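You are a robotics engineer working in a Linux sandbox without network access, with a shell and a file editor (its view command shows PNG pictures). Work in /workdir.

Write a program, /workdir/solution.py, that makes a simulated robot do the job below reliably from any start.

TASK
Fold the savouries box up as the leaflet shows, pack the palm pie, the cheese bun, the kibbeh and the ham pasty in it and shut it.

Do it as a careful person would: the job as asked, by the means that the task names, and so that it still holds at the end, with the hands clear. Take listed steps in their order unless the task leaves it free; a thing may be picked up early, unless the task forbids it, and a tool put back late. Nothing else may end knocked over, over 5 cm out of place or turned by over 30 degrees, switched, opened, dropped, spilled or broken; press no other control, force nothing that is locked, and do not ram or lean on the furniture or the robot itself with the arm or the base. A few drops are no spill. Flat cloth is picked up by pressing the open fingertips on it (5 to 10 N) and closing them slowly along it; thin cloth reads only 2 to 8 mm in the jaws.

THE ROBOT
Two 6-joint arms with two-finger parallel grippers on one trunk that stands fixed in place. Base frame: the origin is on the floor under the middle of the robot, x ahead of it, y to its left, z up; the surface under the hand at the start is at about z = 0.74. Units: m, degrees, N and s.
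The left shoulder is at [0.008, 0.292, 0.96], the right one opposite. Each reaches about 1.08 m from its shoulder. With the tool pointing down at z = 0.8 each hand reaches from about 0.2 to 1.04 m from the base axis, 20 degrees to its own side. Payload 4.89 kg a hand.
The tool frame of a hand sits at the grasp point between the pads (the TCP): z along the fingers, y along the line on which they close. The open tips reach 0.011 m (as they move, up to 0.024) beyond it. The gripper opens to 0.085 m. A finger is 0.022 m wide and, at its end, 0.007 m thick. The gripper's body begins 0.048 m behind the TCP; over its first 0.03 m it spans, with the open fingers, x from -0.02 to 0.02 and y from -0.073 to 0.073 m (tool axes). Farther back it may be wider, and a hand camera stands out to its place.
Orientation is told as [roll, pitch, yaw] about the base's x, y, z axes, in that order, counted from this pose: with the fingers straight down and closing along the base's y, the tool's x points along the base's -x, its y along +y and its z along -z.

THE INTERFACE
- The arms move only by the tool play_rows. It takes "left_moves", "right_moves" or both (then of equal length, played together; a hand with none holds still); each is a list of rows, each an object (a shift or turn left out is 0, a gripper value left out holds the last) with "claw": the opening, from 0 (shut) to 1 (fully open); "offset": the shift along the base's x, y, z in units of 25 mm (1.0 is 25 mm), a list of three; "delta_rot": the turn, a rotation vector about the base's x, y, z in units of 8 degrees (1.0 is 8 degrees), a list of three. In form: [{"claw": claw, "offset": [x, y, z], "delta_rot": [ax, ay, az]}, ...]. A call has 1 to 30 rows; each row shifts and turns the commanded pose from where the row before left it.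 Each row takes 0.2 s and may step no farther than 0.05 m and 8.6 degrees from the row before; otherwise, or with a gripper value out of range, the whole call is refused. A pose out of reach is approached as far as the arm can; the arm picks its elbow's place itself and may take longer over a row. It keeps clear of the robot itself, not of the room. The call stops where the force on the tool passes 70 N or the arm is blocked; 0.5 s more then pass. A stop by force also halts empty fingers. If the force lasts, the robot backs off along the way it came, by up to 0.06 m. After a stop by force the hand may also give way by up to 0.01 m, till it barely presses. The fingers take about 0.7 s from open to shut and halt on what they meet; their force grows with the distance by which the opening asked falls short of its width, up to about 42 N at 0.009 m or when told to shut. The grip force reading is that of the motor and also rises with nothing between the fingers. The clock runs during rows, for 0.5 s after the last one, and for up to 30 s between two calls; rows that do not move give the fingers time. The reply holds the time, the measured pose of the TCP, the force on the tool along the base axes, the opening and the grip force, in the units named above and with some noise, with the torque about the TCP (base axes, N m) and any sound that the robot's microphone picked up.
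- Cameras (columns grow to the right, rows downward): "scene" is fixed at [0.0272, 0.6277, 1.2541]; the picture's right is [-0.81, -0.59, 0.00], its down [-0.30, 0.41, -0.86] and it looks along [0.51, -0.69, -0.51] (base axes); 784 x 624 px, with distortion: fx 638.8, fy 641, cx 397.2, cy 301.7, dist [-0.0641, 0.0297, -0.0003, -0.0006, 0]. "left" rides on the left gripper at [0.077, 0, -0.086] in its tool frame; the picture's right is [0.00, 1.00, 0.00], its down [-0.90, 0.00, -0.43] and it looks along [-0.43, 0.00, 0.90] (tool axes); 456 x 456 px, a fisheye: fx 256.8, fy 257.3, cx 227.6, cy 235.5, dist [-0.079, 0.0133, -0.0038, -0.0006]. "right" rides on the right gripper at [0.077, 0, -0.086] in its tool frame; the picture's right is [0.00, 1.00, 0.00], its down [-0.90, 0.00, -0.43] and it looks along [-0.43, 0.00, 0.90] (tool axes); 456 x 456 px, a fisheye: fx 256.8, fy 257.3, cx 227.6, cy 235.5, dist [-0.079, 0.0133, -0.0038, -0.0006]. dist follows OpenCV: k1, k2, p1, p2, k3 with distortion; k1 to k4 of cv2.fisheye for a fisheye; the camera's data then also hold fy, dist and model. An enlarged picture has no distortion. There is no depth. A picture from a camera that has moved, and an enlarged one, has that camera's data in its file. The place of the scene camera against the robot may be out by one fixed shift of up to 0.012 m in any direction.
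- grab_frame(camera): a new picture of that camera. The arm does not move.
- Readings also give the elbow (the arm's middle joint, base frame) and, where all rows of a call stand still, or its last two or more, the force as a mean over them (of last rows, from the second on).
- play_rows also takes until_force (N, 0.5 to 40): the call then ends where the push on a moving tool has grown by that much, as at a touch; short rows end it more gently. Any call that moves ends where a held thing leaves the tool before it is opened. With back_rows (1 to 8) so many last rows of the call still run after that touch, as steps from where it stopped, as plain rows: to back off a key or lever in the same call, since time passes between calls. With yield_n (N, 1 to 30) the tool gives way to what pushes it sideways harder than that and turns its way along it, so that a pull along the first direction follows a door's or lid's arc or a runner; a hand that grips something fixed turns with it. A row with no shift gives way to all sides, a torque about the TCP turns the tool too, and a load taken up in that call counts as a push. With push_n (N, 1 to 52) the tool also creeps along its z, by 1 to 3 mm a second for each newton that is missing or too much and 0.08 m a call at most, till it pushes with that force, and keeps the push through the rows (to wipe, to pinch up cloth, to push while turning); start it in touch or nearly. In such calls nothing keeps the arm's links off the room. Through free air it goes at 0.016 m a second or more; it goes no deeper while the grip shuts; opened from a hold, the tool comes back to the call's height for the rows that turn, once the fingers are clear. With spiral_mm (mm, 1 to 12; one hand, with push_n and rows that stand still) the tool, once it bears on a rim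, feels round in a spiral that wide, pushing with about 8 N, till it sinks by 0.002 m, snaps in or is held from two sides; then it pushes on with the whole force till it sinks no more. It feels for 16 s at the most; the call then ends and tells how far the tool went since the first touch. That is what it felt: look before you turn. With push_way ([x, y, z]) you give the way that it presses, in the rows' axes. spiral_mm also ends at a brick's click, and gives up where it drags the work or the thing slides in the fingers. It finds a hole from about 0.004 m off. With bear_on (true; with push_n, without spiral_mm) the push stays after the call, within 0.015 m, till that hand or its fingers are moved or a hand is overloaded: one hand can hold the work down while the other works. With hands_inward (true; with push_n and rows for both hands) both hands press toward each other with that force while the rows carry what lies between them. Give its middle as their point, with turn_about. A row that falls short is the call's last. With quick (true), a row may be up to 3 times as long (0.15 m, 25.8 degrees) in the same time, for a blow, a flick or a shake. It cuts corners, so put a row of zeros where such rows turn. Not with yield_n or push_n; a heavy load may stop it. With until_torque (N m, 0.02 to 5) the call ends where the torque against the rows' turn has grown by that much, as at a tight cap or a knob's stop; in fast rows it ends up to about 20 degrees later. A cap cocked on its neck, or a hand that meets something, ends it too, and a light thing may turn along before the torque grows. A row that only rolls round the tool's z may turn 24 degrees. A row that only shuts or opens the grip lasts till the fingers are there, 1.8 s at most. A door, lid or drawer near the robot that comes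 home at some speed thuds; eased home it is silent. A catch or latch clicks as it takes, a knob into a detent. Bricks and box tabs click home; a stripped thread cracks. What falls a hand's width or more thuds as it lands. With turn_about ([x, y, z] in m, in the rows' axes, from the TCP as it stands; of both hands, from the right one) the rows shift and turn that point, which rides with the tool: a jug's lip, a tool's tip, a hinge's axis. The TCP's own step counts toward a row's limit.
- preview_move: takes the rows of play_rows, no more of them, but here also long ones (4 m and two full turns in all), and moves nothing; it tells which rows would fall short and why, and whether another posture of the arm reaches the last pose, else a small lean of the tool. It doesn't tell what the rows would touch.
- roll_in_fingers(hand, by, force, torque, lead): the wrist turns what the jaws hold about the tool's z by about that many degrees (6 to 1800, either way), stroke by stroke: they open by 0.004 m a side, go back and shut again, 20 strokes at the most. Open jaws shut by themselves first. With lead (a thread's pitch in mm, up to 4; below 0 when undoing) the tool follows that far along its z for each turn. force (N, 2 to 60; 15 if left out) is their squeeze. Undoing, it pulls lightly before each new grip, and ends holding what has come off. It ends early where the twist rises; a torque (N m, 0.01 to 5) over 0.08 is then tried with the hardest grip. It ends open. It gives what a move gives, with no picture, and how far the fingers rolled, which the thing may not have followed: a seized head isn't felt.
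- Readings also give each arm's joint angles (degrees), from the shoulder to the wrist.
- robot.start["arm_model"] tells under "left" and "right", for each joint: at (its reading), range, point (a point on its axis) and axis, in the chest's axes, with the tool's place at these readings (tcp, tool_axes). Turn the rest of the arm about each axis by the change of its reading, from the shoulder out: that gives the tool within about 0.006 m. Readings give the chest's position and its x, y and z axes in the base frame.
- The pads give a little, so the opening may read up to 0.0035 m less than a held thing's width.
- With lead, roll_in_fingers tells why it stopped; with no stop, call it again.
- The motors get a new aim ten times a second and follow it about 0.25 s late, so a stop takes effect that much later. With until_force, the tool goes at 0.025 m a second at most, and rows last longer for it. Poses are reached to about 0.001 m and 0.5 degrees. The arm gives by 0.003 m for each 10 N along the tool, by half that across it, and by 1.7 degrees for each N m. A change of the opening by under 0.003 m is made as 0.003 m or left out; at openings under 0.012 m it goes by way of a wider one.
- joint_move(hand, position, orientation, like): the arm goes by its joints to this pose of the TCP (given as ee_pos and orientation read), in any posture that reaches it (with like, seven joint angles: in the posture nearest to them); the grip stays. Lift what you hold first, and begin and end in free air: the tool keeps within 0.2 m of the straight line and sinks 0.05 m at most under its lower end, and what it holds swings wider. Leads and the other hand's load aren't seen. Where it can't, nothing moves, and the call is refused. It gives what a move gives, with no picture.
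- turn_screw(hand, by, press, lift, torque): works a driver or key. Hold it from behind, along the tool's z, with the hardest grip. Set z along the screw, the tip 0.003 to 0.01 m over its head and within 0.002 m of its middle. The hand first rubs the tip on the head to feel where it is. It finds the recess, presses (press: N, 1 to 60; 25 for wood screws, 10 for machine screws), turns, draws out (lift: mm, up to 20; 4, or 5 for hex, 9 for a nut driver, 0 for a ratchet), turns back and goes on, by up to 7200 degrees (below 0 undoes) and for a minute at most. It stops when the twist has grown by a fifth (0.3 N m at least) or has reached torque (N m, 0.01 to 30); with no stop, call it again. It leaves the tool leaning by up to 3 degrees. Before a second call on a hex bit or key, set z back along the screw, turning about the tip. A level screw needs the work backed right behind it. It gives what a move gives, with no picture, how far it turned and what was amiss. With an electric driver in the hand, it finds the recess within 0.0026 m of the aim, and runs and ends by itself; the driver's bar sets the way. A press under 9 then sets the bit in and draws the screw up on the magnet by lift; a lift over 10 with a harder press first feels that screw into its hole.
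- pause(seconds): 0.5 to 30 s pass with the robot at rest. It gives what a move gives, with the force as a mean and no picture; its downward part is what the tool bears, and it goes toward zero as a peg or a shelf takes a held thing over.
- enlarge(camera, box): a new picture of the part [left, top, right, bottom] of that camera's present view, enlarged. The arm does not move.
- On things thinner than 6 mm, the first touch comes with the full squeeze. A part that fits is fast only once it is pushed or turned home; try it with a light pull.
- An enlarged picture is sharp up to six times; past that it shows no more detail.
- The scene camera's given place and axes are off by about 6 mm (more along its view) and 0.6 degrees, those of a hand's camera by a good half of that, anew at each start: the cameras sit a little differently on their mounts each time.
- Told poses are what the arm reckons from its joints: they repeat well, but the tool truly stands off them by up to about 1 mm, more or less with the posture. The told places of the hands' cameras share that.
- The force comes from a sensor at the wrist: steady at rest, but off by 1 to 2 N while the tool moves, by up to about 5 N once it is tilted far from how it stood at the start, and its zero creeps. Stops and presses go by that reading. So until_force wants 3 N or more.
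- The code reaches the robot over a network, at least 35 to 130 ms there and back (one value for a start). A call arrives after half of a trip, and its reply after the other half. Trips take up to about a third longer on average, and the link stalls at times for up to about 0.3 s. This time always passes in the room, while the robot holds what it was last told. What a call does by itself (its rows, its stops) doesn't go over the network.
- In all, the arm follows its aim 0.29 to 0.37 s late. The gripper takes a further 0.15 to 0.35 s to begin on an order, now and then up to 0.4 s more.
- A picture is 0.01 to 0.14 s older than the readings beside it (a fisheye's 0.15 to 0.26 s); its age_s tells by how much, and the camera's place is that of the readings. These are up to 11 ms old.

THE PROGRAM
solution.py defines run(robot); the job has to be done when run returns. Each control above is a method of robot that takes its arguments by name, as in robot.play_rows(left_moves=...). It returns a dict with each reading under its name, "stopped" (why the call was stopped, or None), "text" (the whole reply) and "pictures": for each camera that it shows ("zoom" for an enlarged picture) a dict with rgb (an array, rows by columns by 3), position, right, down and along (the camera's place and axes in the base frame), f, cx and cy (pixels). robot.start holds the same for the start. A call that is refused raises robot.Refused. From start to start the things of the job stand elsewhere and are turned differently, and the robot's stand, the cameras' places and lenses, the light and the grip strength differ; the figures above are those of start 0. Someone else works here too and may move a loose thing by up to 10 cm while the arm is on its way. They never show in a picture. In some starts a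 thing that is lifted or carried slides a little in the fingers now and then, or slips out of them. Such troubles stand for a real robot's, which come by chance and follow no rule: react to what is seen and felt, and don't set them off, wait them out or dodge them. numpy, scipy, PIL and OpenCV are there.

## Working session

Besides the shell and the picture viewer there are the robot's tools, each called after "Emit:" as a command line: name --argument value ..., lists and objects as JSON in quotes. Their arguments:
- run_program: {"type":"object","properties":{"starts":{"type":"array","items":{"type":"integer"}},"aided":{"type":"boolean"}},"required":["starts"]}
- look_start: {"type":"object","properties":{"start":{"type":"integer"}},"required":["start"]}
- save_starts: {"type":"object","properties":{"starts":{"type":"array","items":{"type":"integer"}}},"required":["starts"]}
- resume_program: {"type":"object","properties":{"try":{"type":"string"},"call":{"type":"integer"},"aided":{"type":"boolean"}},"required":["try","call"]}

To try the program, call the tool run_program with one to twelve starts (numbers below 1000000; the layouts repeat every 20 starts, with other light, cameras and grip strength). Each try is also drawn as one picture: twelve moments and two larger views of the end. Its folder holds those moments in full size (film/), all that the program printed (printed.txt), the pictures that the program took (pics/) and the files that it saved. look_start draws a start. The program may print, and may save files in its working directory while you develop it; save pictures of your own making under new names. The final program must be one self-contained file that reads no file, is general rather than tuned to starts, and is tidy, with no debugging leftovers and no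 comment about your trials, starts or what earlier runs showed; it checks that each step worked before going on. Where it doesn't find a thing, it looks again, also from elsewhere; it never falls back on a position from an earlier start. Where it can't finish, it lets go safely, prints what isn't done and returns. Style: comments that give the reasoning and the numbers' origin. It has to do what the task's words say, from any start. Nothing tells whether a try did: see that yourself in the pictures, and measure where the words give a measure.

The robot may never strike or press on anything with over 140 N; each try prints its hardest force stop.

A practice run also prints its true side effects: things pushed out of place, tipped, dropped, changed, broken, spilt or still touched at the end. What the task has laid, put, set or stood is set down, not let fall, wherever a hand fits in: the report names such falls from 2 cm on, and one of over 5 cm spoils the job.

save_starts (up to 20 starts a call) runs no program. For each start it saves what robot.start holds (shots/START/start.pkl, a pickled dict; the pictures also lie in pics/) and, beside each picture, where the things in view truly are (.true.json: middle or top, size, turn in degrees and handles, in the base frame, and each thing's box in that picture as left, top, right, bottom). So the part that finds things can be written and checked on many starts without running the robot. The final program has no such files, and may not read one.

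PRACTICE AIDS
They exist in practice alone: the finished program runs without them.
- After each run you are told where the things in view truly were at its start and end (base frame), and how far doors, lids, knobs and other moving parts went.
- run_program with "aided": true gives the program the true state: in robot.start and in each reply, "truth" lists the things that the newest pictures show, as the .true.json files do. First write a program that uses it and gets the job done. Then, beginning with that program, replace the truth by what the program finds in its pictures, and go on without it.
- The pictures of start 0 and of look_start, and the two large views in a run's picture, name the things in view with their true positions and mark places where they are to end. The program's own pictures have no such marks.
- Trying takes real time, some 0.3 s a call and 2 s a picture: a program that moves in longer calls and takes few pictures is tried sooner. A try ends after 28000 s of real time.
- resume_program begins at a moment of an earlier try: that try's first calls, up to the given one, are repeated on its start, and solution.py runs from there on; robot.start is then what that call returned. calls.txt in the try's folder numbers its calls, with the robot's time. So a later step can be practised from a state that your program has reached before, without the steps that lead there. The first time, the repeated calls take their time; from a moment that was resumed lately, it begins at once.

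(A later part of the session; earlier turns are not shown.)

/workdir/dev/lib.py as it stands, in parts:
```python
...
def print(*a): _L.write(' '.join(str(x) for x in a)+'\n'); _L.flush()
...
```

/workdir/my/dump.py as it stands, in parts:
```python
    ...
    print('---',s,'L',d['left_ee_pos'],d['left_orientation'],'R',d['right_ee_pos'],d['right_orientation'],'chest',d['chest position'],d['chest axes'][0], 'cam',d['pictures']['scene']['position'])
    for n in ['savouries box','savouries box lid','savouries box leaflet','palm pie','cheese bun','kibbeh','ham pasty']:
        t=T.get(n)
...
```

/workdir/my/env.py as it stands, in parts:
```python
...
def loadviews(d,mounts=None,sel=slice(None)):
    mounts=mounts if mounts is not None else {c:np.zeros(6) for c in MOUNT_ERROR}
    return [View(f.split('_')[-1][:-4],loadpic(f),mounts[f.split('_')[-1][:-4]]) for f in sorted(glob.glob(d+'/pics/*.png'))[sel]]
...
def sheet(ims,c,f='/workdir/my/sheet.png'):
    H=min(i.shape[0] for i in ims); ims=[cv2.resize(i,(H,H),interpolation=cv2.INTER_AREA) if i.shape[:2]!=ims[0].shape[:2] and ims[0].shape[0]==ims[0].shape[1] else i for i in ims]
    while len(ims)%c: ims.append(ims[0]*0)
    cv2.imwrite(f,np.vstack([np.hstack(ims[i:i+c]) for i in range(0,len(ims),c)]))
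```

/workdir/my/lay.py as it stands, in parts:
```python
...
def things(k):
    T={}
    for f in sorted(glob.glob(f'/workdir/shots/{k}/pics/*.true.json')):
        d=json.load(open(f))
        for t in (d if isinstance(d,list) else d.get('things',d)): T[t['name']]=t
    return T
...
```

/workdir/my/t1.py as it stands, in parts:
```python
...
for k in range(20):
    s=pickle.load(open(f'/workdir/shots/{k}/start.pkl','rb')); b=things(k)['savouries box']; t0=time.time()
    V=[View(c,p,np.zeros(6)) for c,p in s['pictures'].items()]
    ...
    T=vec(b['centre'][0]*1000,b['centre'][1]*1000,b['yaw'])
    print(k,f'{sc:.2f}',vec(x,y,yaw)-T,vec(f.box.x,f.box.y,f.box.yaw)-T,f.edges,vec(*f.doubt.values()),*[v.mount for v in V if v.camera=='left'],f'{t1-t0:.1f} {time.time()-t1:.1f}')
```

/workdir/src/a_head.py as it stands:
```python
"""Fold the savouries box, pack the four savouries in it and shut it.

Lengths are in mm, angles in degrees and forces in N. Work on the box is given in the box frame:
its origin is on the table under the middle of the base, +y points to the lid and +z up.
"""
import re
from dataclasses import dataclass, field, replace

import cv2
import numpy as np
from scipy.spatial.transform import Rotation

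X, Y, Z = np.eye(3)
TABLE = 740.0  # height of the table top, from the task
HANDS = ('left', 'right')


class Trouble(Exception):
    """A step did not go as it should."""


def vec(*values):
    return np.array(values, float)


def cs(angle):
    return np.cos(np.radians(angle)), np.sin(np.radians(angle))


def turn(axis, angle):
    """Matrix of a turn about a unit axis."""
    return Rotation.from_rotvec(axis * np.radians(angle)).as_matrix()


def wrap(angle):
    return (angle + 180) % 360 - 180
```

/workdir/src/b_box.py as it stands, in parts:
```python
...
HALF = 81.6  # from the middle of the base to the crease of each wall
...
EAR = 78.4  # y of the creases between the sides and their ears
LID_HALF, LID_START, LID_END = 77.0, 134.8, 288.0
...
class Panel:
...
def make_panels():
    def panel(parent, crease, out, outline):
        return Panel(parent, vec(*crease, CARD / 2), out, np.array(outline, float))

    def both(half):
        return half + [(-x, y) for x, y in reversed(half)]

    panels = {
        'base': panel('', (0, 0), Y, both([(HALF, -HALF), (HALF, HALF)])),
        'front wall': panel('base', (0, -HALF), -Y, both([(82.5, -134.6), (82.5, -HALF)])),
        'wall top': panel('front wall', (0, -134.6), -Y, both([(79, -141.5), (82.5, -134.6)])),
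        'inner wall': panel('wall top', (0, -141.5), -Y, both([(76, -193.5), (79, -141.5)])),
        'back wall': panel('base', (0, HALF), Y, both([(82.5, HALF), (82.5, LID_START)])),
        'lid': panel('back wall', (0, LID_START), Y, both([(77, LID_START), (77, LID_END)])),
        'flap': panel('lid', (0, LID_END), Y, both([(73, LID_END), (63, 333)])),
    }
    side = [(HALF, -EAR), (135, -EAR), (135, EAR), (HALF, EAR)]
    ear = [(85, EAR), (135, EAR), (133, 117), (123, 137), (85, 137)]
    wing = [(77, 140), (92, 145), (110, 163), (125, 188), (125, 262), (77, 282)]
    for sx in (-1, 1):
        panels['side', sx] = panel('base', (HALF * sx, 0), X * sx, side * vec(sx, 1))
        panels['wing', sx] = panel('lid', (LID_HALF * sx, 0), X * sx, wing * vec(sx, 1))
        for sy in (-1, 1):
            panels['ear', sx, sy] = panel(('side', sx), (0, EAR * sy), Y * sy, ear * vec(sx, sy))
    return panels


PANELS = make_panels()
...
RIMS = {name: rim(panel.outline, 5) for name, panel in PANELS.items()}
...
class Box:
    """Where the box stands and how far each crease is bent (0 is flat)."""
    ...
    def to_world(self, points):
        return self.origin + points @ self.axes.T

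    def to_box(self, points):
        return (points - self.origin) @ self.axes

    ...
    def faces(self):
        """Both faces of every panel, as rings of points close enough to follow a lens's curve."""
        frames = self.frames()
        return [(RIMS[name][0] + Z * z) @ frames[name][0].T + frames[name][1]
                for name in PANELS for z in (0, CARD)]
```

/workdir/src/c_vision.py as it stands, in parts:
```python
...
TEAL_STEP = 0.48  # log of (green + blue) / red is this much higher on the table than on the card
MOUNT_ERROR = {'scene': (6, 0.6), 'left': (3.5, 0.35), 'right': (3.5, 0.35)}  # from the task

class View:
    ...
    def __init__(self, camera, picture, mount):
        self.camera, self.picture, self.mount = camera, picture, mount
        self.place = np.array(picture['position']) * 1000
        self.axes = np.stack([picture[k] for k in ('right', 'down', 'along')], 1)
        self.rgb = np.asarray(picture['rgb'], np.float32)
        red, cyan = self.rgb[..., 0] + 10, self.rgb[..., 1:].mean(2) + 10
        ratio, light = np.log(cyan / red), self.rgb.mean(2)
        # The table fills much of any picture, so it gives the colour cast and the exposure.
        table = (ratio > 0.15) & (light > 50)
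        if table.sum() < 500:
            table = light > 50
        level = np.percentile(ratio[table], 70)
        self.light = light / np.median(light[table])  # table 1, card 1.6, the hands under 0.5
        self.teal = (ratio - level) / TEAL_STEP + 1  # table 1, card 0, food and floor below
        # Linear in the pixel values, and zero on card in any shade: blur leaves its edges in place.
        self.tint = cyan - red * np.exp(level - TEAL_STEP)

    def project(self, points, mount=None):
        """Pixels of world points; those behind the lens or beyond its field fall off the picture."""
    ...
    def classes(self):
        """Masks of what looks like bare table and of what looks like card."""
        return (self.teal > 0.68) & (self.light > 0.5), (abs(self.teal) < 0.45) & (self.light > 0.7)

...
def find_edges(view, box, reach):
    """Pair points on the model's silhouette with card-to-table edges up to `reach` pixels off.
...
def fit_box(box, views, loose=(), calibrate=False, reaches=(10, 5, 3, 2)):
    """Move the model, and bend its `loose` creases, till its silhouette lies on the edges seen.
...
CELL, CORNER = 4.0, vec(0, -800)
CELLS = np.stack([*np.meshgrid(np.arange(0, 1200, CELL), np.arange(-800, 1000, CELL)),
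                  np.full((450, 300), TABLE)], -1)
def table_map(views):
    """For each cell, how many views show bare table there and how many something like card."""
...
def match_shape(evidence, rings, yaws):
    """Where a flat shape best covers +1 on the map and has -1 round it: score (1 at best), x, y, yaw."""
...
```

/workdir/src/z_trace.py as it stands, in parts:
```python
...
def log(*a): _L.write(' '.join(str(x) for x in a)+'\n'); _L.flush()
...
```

View /workdir/my/sheet.png

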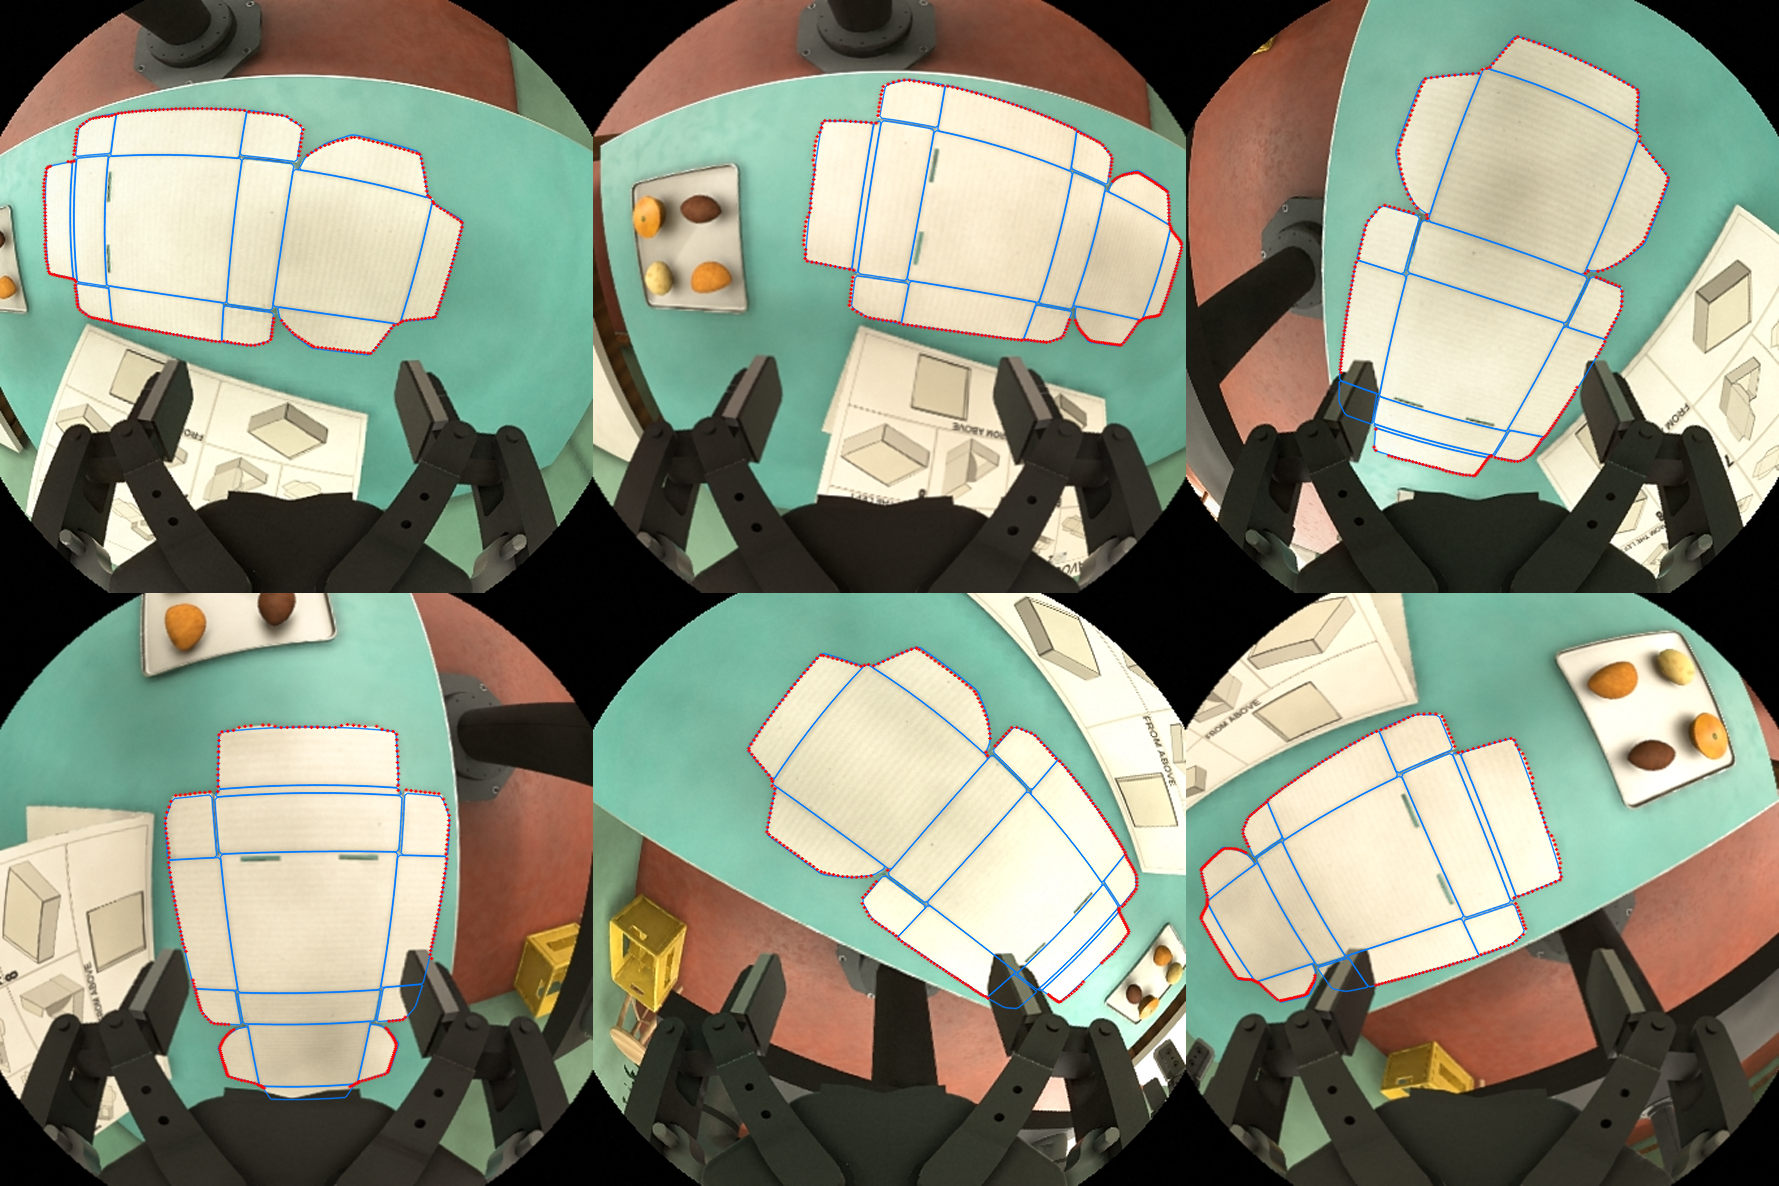

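View /workdir/my/rect.png

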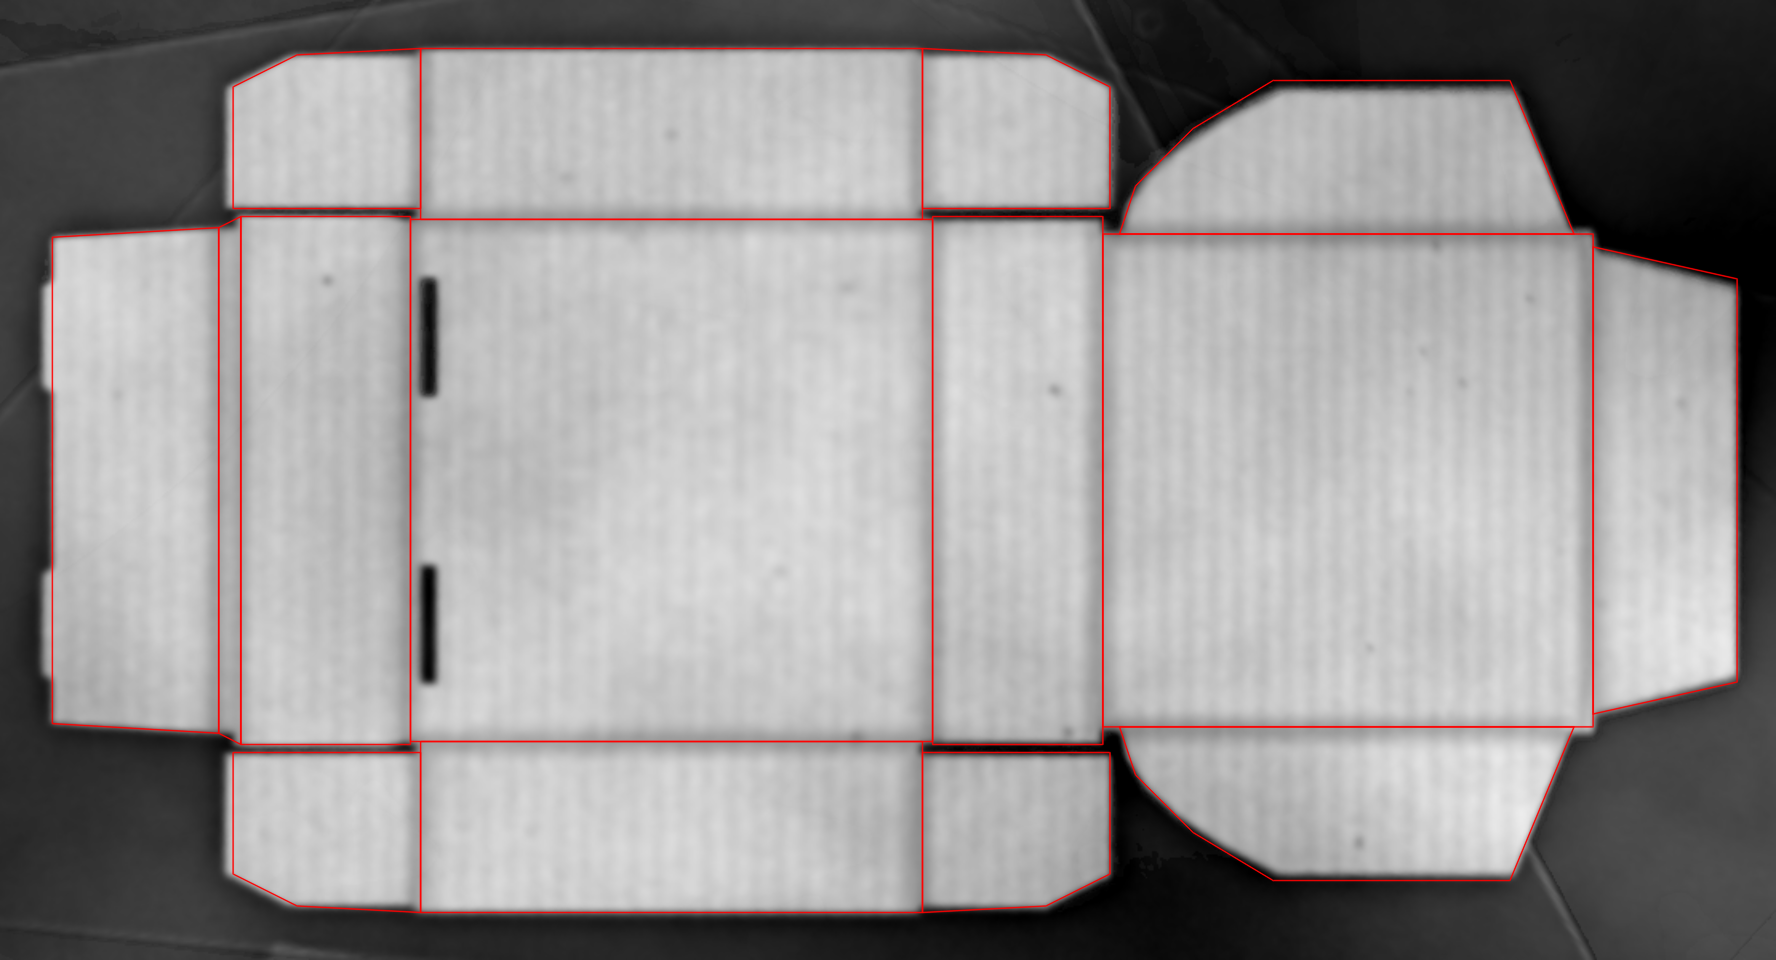

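```bash
cd /workdir && python3 - <<'E'
s=open('src/b_box.py').read()
a=s.index("    panels = {"); b=s.index("    for sx in (-1, 1):")
s=s[:a]+'''    tab = [(28, -193.5), (28, -196.3), (61.5, -196.3), (61.5, -193.5)]
    panels = {
        'base': panel('', (0, 0), Y, both([(HALF, -HALF), (HALF, HALF)])),
        'front wall': panel('base', (0, -HALF), -Y, both([(83, -134.6), (83, -HALF)])),
        'wall top': panel('front wall', (0, -134.6), -Y, both([(79.3, -141.5), (79.3, -134.6)])),
        'inner wall': panel('wall top', (0, -141.5), -Y, both(tab + [(76.5, -193.5), (79.3, -141.5)])),
        'back wall': panel('base', (0, HALF), Y, both([(83, HALF), (83, LID_START)])),
        'lid': panel('back wall', (0, LID_START), Y, both([(78.5, LID_START), (78.5, LID_END)])),
        'flap': panel('lid', (0, LID_END), Y, both([(73, LID_END), (62, 333.5)])),
    }
    side = [(HALF, -EAR), (135, -EAR), (135, EAR), (HALF, EAR)]
    ear = [(85, EAR), (133.3, EAR), (133.3, 118), (123, 138.5), (85, 138.5)]
    wing = [(77, 140), (95, 146), (111.5, 166), (123.5, 190), (123.5, 263), (77, 282)]
'''+s[b:]
open('src/b_box.py','w').write(s)
E
cat > my/t3.py <<'E'
exec(open('/workdir/my/env.py').read())
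np.set_printoptions(precision=2)
res={}; names=list(PANELS)
for d in sorted(glob.glob('runs/043*')):
    V=loadviews(d); L=open(d+'/log.txt').read().split('true ')[1].split(); T=Box(*map(float,L[:3]))
    f=fit_box(T,V,calibrate=True,reaches=(12,8,4,2,2)); out=''
    for v in V:
        n,flat,px,nr=find_edges(v,f.box,3); P=f.box.to_world(flat); e=np.sum(nr*(px-v.project(P)),1); out+=f' {v.camera[0]}{np.median(e):.2f}/{1.5*np.median(abs(e-np.median(e))):.2f}'
        if v.camera=='scene': continue
        for i in range(len(n)):
            pts,nn=RIMS[names[n[i]]]; j=np.linalg.norm(pts[:,:2]-flat[i,:2],axis=1).argmin()
            g=nr[i]@(v.project(f.box.to_world(flat[i]+nn[j]))-v.project(P[i]))
            if g>0.5: res.setdefault((round(flat[i,1],0),round(abs(flat[i,0]),0),tuple(np.round([abs(nn[j][0]),nn[j][1]],2))),[]).append(e[i]/g)
    print(d[-7:],T.to_box(f.box.origin)[:2],round(wrap(f.box.yaw-T.yaw),2),out); print('    ',*{v.camera:v.mount for v in V}.values())
G={}
for (y,x,n),r in sorted(res.items()):
    if len(r)>8: G.setdefault((n,int(y//100+.0) if abs(n[0])>0.5 else int(y//20)),[]).append(f'({x:.0f},{y:.0f}){np.median(r):.1f}')
for k,v in G.items(): print(np.array(k[0]),' '.join(v[::max(1,len(v)//4)]+[v[-1]]))
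E
python3 my/t3.py
```

```text
start11 [ 0.99 -1.07] -0.03  l-0.06/0.15 r-0.34/0.21 s-0.02/0.20 l-0.05/0.17 r0.00/0.16 l0.01/0.20 r-0.04/0.23 l0.01/0.15 r0.03/0.24 s-0.01/0.18
     [-1.2   3.2   2.    0.1  -0.25  0.02] [ 2.63  1.8   4.89 -0.06 -0.12 -0.48] [-10.16  -4.23  -3.23  -0.24   0.25   0.44]
start13 [-0.15 -0.55] 0.03  l-0.02/0.28 r-0.03/0.19 s-0.03/0.27 l-0.02/0.20 r-0.06/0.26 l-0.10/0.24 r-0.12/0.22 l0.06/0.35 r0.04/0.19 s0.00/0.26
     [  2.71  -0.58 -16.31   0.08  -0.31   0.01] [ 1.42  0.84 -2.31  0.15 -0.16 -0.23] [ 11.55   7.08 -13.14   0.26   0.36   0.35]
start18 [-0.19  1.08] -0.09  l0.00/0.22 r-0.16/0.13 s-0.00/0.12 l0.02/0.19 r-0.02/0.27 l-0.02/0.19 r0.06/0.20 l-0.03/0.24 r-0.02/0.20 s-0.00/0.13
     [ 2.5   0.1   0.51  0.06  0.16 -0.15] [ 0.82  3.09 -1.7  -0.13  0.02 -0.03] [ 5.34 -0.91 -6.44 -0.18  0.07  0.04]
start19 [-0.48  1.2 ] 0.01  l0.02/0.23 r0.09/0.21 s0.01/0.13 l0.00/0.25 r0.00/0.19 l-0.06/0.18 r-0.02/0.23 l-0.04/0.26 r-0.06/0.19 s0.02/0.12
     [-2.34  3.96 -5.6  -0.08 -0.15  0.18] [-1.15  2.94 -5.28 -0.04  0.1   0.54] [ 0.59 -4.37  1.49 -0.38  0.03  0.67]
_start4 [-0.98 -0.37] 0.22  l-0.06/0.15 r-0.07/0.22 s-0.01/0.14 l0.04/0.20 r-0.03/0.23 l-0.01/0.17 r-0.04/0.17 l-0.06/0.20 r-0.09/0.25 s-0.01/0.12
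     [-0.82  3.9   2.62 -0.09  0.01 -0.16] [ 1.68 -0.25 -3.58  0.12  0.01 -0.21] [-3.15  1.9   1.22  0.55  0.31 -0.52]
_start7 [-0.49 -0.07] -0.08  l0.02/0.23 r0.20/0.25 s-0.03/0.21 l-0.06/0.21 r0.02/0.15 l-0.04/0.24 r-0.02/0.16 l0.02/0.28 r-0.03/0.21 s0.00/0.17
     [-0.2   2.08  0.25  0.   -0.06 -0.3 ] [-1.05  0.14  6.33 -0.29  0.05 -0.06] [-9.35 -0.93 -8.42  0.15 -0.39  0.23]
[ 0. -1.] (30,-196)-0.2 (50,-196)0.0 (5,-194)-0.1 (25,-194)0.1 (74,-194)-0.3
[1. 0.] (28,-195)-0.2 (62,-195)0.1 (79,-138)-0.4 (133,-116)-0.2 (133,-111)-0.2 (133,-106)-0.1 (133,-101)-0.1 (133,-101)-0.1
[ 1.   -0.05] (77,-191)-0.4 (77,-180)-0.2 (78,-170)-0.1 (78,-160)-0.2 (79,-149)-0.2 (79,-144)-0.3
[ 0. -1.] (87,-138)0.4 (97,-138)0.5 (106,-138)0.4 (116,-138)0.5 (80,-135)2.0 (80,-135)2.0
[ 0.89 -0.45] (124,-136)0.1 (126,-132)0.1 (128,-128)0.1 (130,-124)0.1 (132,-120)-0.1 (132,-120)-0.1
[1. 0.] (133,-96)-0.1 (135,-76)-0.1 (135,-56)0.0 (135,-35)0.0 (135,-15)0.1 (135,-5)0.0
[ 1. -0.] (135,0)0.1 (135,25)0.1 (135,51)0.1 (135,76)-0.1 (133,96)-0.1
[ 1. -0.] (133,101)-0.1 (133,106)-0.0 (133,111)0.0 (133,116)-0.1 (124,192)-0.6 (124,197)-0.5 (124,197)-0.5
[0.89 0.45] (132,120)-0.1 (130,124)0.1 (128,128)0.0 (126,132)0.0 (124,136)-0.2 (124,136)-0.2
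[0. 1.] (92,138)-0.1 (97,138)-0.1 (102,138)-0.1 (106,138)-0.1 (111,138)-0.1 (116,138)-0.1 (121,138)-0.2 (121,138)-0.2
[ 0.32 -0.95] (93,145)-1.0 (93,145)-1.0
[ 0.77 -0.64] (97,148)-1.4 (100,152)-0.9 (103,156)-0.7 (107,160)-0.8 (110,164)-1.3 (110,164)-1.3
[ 0.89 -0.45] (113,168)-1.2 (115,173)-0.8 (118,178)-0.8 (120,183)-0.8 (122,188)-0.7 (122,188)-0.7
[ 1. -0.] (124,202)-0.5 (124,217)-0.6 (124,231)-0.5 (124,246)-0.5 (124,261)-0.6 (78,286)-0.1
[0.38 0.93] (121,264)0.1 (112,268)0.3 (103,272)0.3 (93,275)0.1 (84,279)-0.0 (84,279)-0.0
[0.38 0.93] (79,281)0.5 (79,281)0.5
[0. 1.] (76,288)0.3 (76,288)0.3
[0.97 0.23] (72,291)0.2 (71,296)-0.2 (71,296)-0.2
[0.97 0.23] (70,301)-0.2 (69,306)-0.3 (68,311)-0.4 (66,316)-0.4 (65,321)-0.5 (64,326)-0.6 (63,331)-0.8 (63,331)-0.8
[0. 1.] (0,334)-0.2 (15,334)-0.2 (30,334)-0.2 (45,334)-0.2 (60,334)-0.4 (60,334)-0.4
```

```bash
cd /workdir && python3 - <<'E'
s=open('src/b_box.py').read()
s=s.replace("wing = [(77, 140), (95, 146), (111.5, 166), (123.5, 190), (123.5, 263), (77, 282)]","wing = [(77, 140), (94, 146.6), (110.7, 166.5), (123, 190.3), (123, 263.3), (77, 282)]").replace("(62, 333.5)","(61.3, 333.4)").replace("(123, 138.5), (85, 138.5)","(123, 138.7), (85, 138.7)")
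open('src/b_box.py','w').write(s)
s=open('src/c_vision.py').read()
s=s.replace("'left': (3.5, 0.35), 'right': (3.5, 0.35)}","'left': (4, 0.4), 'right': (4, 0.4)}")
s+='''def oblong(half_x, half_y):
    return vec(half_x, half_y) * [(1, 1), (-1, 1), (-1, -1), (1, -1)]


class Room:
    """What limits the work: the table's edges, the tray, and the leaflet leaning on its stand."""
    TRAY = 90, 90, 36  # half sizes, and the height with the food on it
    LEAFLET = 96.5, 210, 265  # its board rises from the edge at -x and leans back 1 in 2

    def __init__(self):
        self.edges = self.tray = self.leaflet = None

    def update(self, views, box):
        """Whatever these views do not show well stays where it was last seen."""
        bare, card = table_map(views)
        bare = cv2.morphologyEx(np.uint8(bare > 0), cv2.MORPH_OPEN, np.ones((3, 3), np.uint8))
        taken = np.zeros_like(bare)
        for ring in box.faces():
            cv2.fillPoly(taken, [np.int32((ring[:, :2] - CORNER) / CELL)], 1)
        if self.edges is None:
            # The table is the hull of the bare patch that the box lies in.
            labels = cv2.connectedComponents(bare | cv2.dilate(taken, np.ones((7, 7), np.uint8)))[1]
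            patch = (labels == labels[taken > 0][0]) & (bare > 0)
            self.edges = ConvexHull(CELLS[patch][:, :2]).equations
        # A cell that any view shows bare is free, whatever hides it from the others.
        evidence = np.where(bare | taken, -1, (card > 0) * (self.on_table(CELLS) > 0))
        score, *pose = match_shape(evidence, [oblong(*self.TRAY[:2])], range(-45, 45, 3))
        if score > 0.6:
            self.tray = Box(*pose)
        score, *pose = match_shape(evidence, [oblong(*self.LEAFLET[:2])], range(-90, 90, 2))
        if score > 0.5:
            self.leaflet = Box(*pose)
            if self.leaflet.to_box(box.origin)[0] > 0:
                self.leaflet.yaw += 180
        return evidence,score

    def on_table(self, points):
        """How far inside the table's edges points are."""
        return -np.max(points[..., :2] @ self.edges[:, :2].T + self.edges[:, 2], -1)

    def clearance(self, points):
        """How far points are from the tray and the leaflet."""
        x, y, z = np.moveaxis(self.tray.to_box(points), -1, 0)
        tray = np.maximum(np.maximum(abs(x), abs(y)) - self.TRAY[0], z - self.TRAY[2])
        x, y, z = np.moveaxis(self.leaflet.to_box(points), -1, 0)
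        deep, wide, high = self.LEAFLET
        return np.minimum(tray, np.max([z / 2 - x - deep, x - deep, abs(y) - wide, z - high], 0))


'''
open('src/c_vision.py','w').write(s)
s=open('src/a_head.py').read().replace("from scipy.spatial.transform","from scipy.spatial import ConvexHull\nfrom scipy.spatial.transform"); open('src/a_head.py','w').write(s)
E
cat > my/t4.py <<'E'
exec(open('/workdir/my/env.py').read())
ims=[];out={}
for k in range(20):
    d=glob.glob(f'runs/043_start{k}'); V=loadviews(d[0] if d else f'shots/{k}'); T=things(k); b=T['savouries box']
    box=fit_box(Box(b['centre'][0]*1000,b['centre'][1]*1000,b['yaw']),V,calibrate=True,reaches=(12,8,4,2,2)).box
    r=Room(); E,sc=r.update(V,box); out[k]=(box,r.__dict__)
    im=cv2.cvtColor(np.uint8((E+1)*110),cv2.COLOR_GRAY2BGR); im[(abs(r.on_table(CELLS))<3)]=(0,200,0); txt=''
    for o,h,n in ((r.tray,r.TRAY,'small baking tray'),(r.leaflet,r.LEAFLET,'savouries box leaflet')):
        if o is None: txt+=' none'; continue
        cv2.polylines(im,[np.int32((o.to_world(np.c_[oblong(*h[:2]),np.zeros(4)])[:,:2]-CORNER)/CELL)],True,(0,0,255))
        if n in T: txt+=f" {o.to_box(vec(*T[n]['centre'])*1000)[:2]} {(o.yaw-T[n]['yaw']+45)%90-45:.0f}"
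    cv2.polylines(im,[np.int32((r_[:,:2]-CORNER)/CELL) for r_ in box.faces()],True,(255,100,0))
    print(k,f'{sc:.2f}',txt); im=np.ascontiguousarray(im.transpose(1,0,2)[::-1,::-1][:,20:-50]); cv2.putText(im,str(k),(4,20),0,0.6,(0,255,255),2); ims.append(im)
sheet(ims,5); pickle.dump({k:((b.x,b.y,b.yaw),r['edges'],*[(o.x,o.y,o.yaw) if o else None for o in (r['tray'],r['leaflet'])]) for k,(b,r) in out.items()},open('my/rooms.pkl','wb'))
E
python3 my/t4.py
```

```text
0 0.52  [-4.  -0.3] 0
1 0.67  [-10.6   4.9] 0 [-6.   1.2] 0
2 0.65  [ 2.2 -2.3] 0 [ 3.1 -1.9] 0
3 0.60  [ 3.6 -0.5] 1 [2.  0.9] -1
4 0.63  [-4.2  2.8] -1 [-2.5 -1.3] 1
5 0.72  [-0.6 -2.2] 0 [-1.7  2.3] 0
6 0.58  [-4.2  2.7] -1
7 0.55  [-1.6  5.9] 4 [-3.5  2.4] -1
8 0.71  [6.5 3.9] 0 [-7.3  8.5] -1
9 0.50  [-2.1  6.4] 3
10 0.73  [6.3 5.3] 2 [-1.3  2.9] 0
11 0.60  [-4.1 -2.9] -1
12 0.54  [-5.2  6.2] -2
13 0.63  [-2.3  4.9] 0
14 0.58  [-2.1  6.4] 2
15 0.66  [-3.1  3.2] 3 [-3.2  0.1] 1
16 0.67 
17 0.69  [1.9 1.1] 0 [-4.8 -1.7] -1
18 0.64 
19 0.61  [-0.4 -2. ] 1 [-4.4 -0.8] 0
```

View /workdir/my/sheet.png

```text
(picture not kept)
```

```bash
cd /workdir && python3 - <<'E'
s=open('src/c_vision.py').read()
s=s.replace('''        # Linear in the pixel values''','''        blue = cv2.blur(np.log((self.rgb[..., 2] + 10) / (self.rgb[..., 1] + 10)), (3, 3))
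        self.blue = blue - np.median(blue[table & (self.teal > 0.8)])  # the arms' caps are at 0.2
        # Linear in the pixel values''')
s=s.replace('''        return (self.teal > 0.68) & (self.light > 0.5), (abs(self.teal) < 0.45) & (self.light > 0.7)''','''        return ((self.teal > 0.68) & (self.light > 0.5) & (abs(self.blue) < 0.1),
                (abs(self.teal) < 0.45) & (self.light > 0.7))''')
s=s.replace("evidence = np.where(bare | taken, -1, (card > 0) * (self.on_table(CELLS) > 0))","evidence = np.where(bare | taken, -1, np.where(card > 0, 1, 0.5)) * (self.on_table(CELLS) > 0)")
open('src/c_vision.py','w').write(s)
E
sed -i 's/sheet(ims,5)/sheet([cv2.resize(i,None,fx=.7,fy=.7,interpolation=cv2.INTER_AREA) for i in ims],5)/' my/t4.py; python3 my/t4.py
```

```text
0 0.52  [-4.  -0.3] 0
1 0.67  [-10.6   4.9] 0 [-6.   1.2] 0
2 0.64  [ 7.6 -0.5] 0 [ 3. -2.] 2
3 0.60  [ 3.6 -0.5] 1 [2.  0.9] -1
4 0.63  [-4.2  2.8] -1 [-2.5 -1.3] 1
5 0.72  [-0.6 -2.2] 0 [-1.7  2.3] 0
6 0.58  [-4.2  2.7] -1
7 0.55  [-1.6  5.9] 4 [-3.5  2.4] -1
8 0.72  [6.5 3.9] 0 [-6.3  4.6] -1
9 0.50  [-2.1  6.4] 3
10 0.73  [6.3 5.3] 2 [-1.3  2.9] 0
11 0.60  [-4.1 -2.9] -1
12 0.54  [-5.2  6.2] -2
13 0.63  [-2.3  4.9] 0
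14 0.59  [-2.1  6.4] 2
15 0.66  [-3.1  3.2] 3 [-3.2  0.1] 1
16 0.67 
17 0.68  [1.9 1.1] 0 [-4.8 -1.7] -1
18 0.64 
19 0.61  [-0.4 -2. ] 1 [-4.4 -0.8] 0
```

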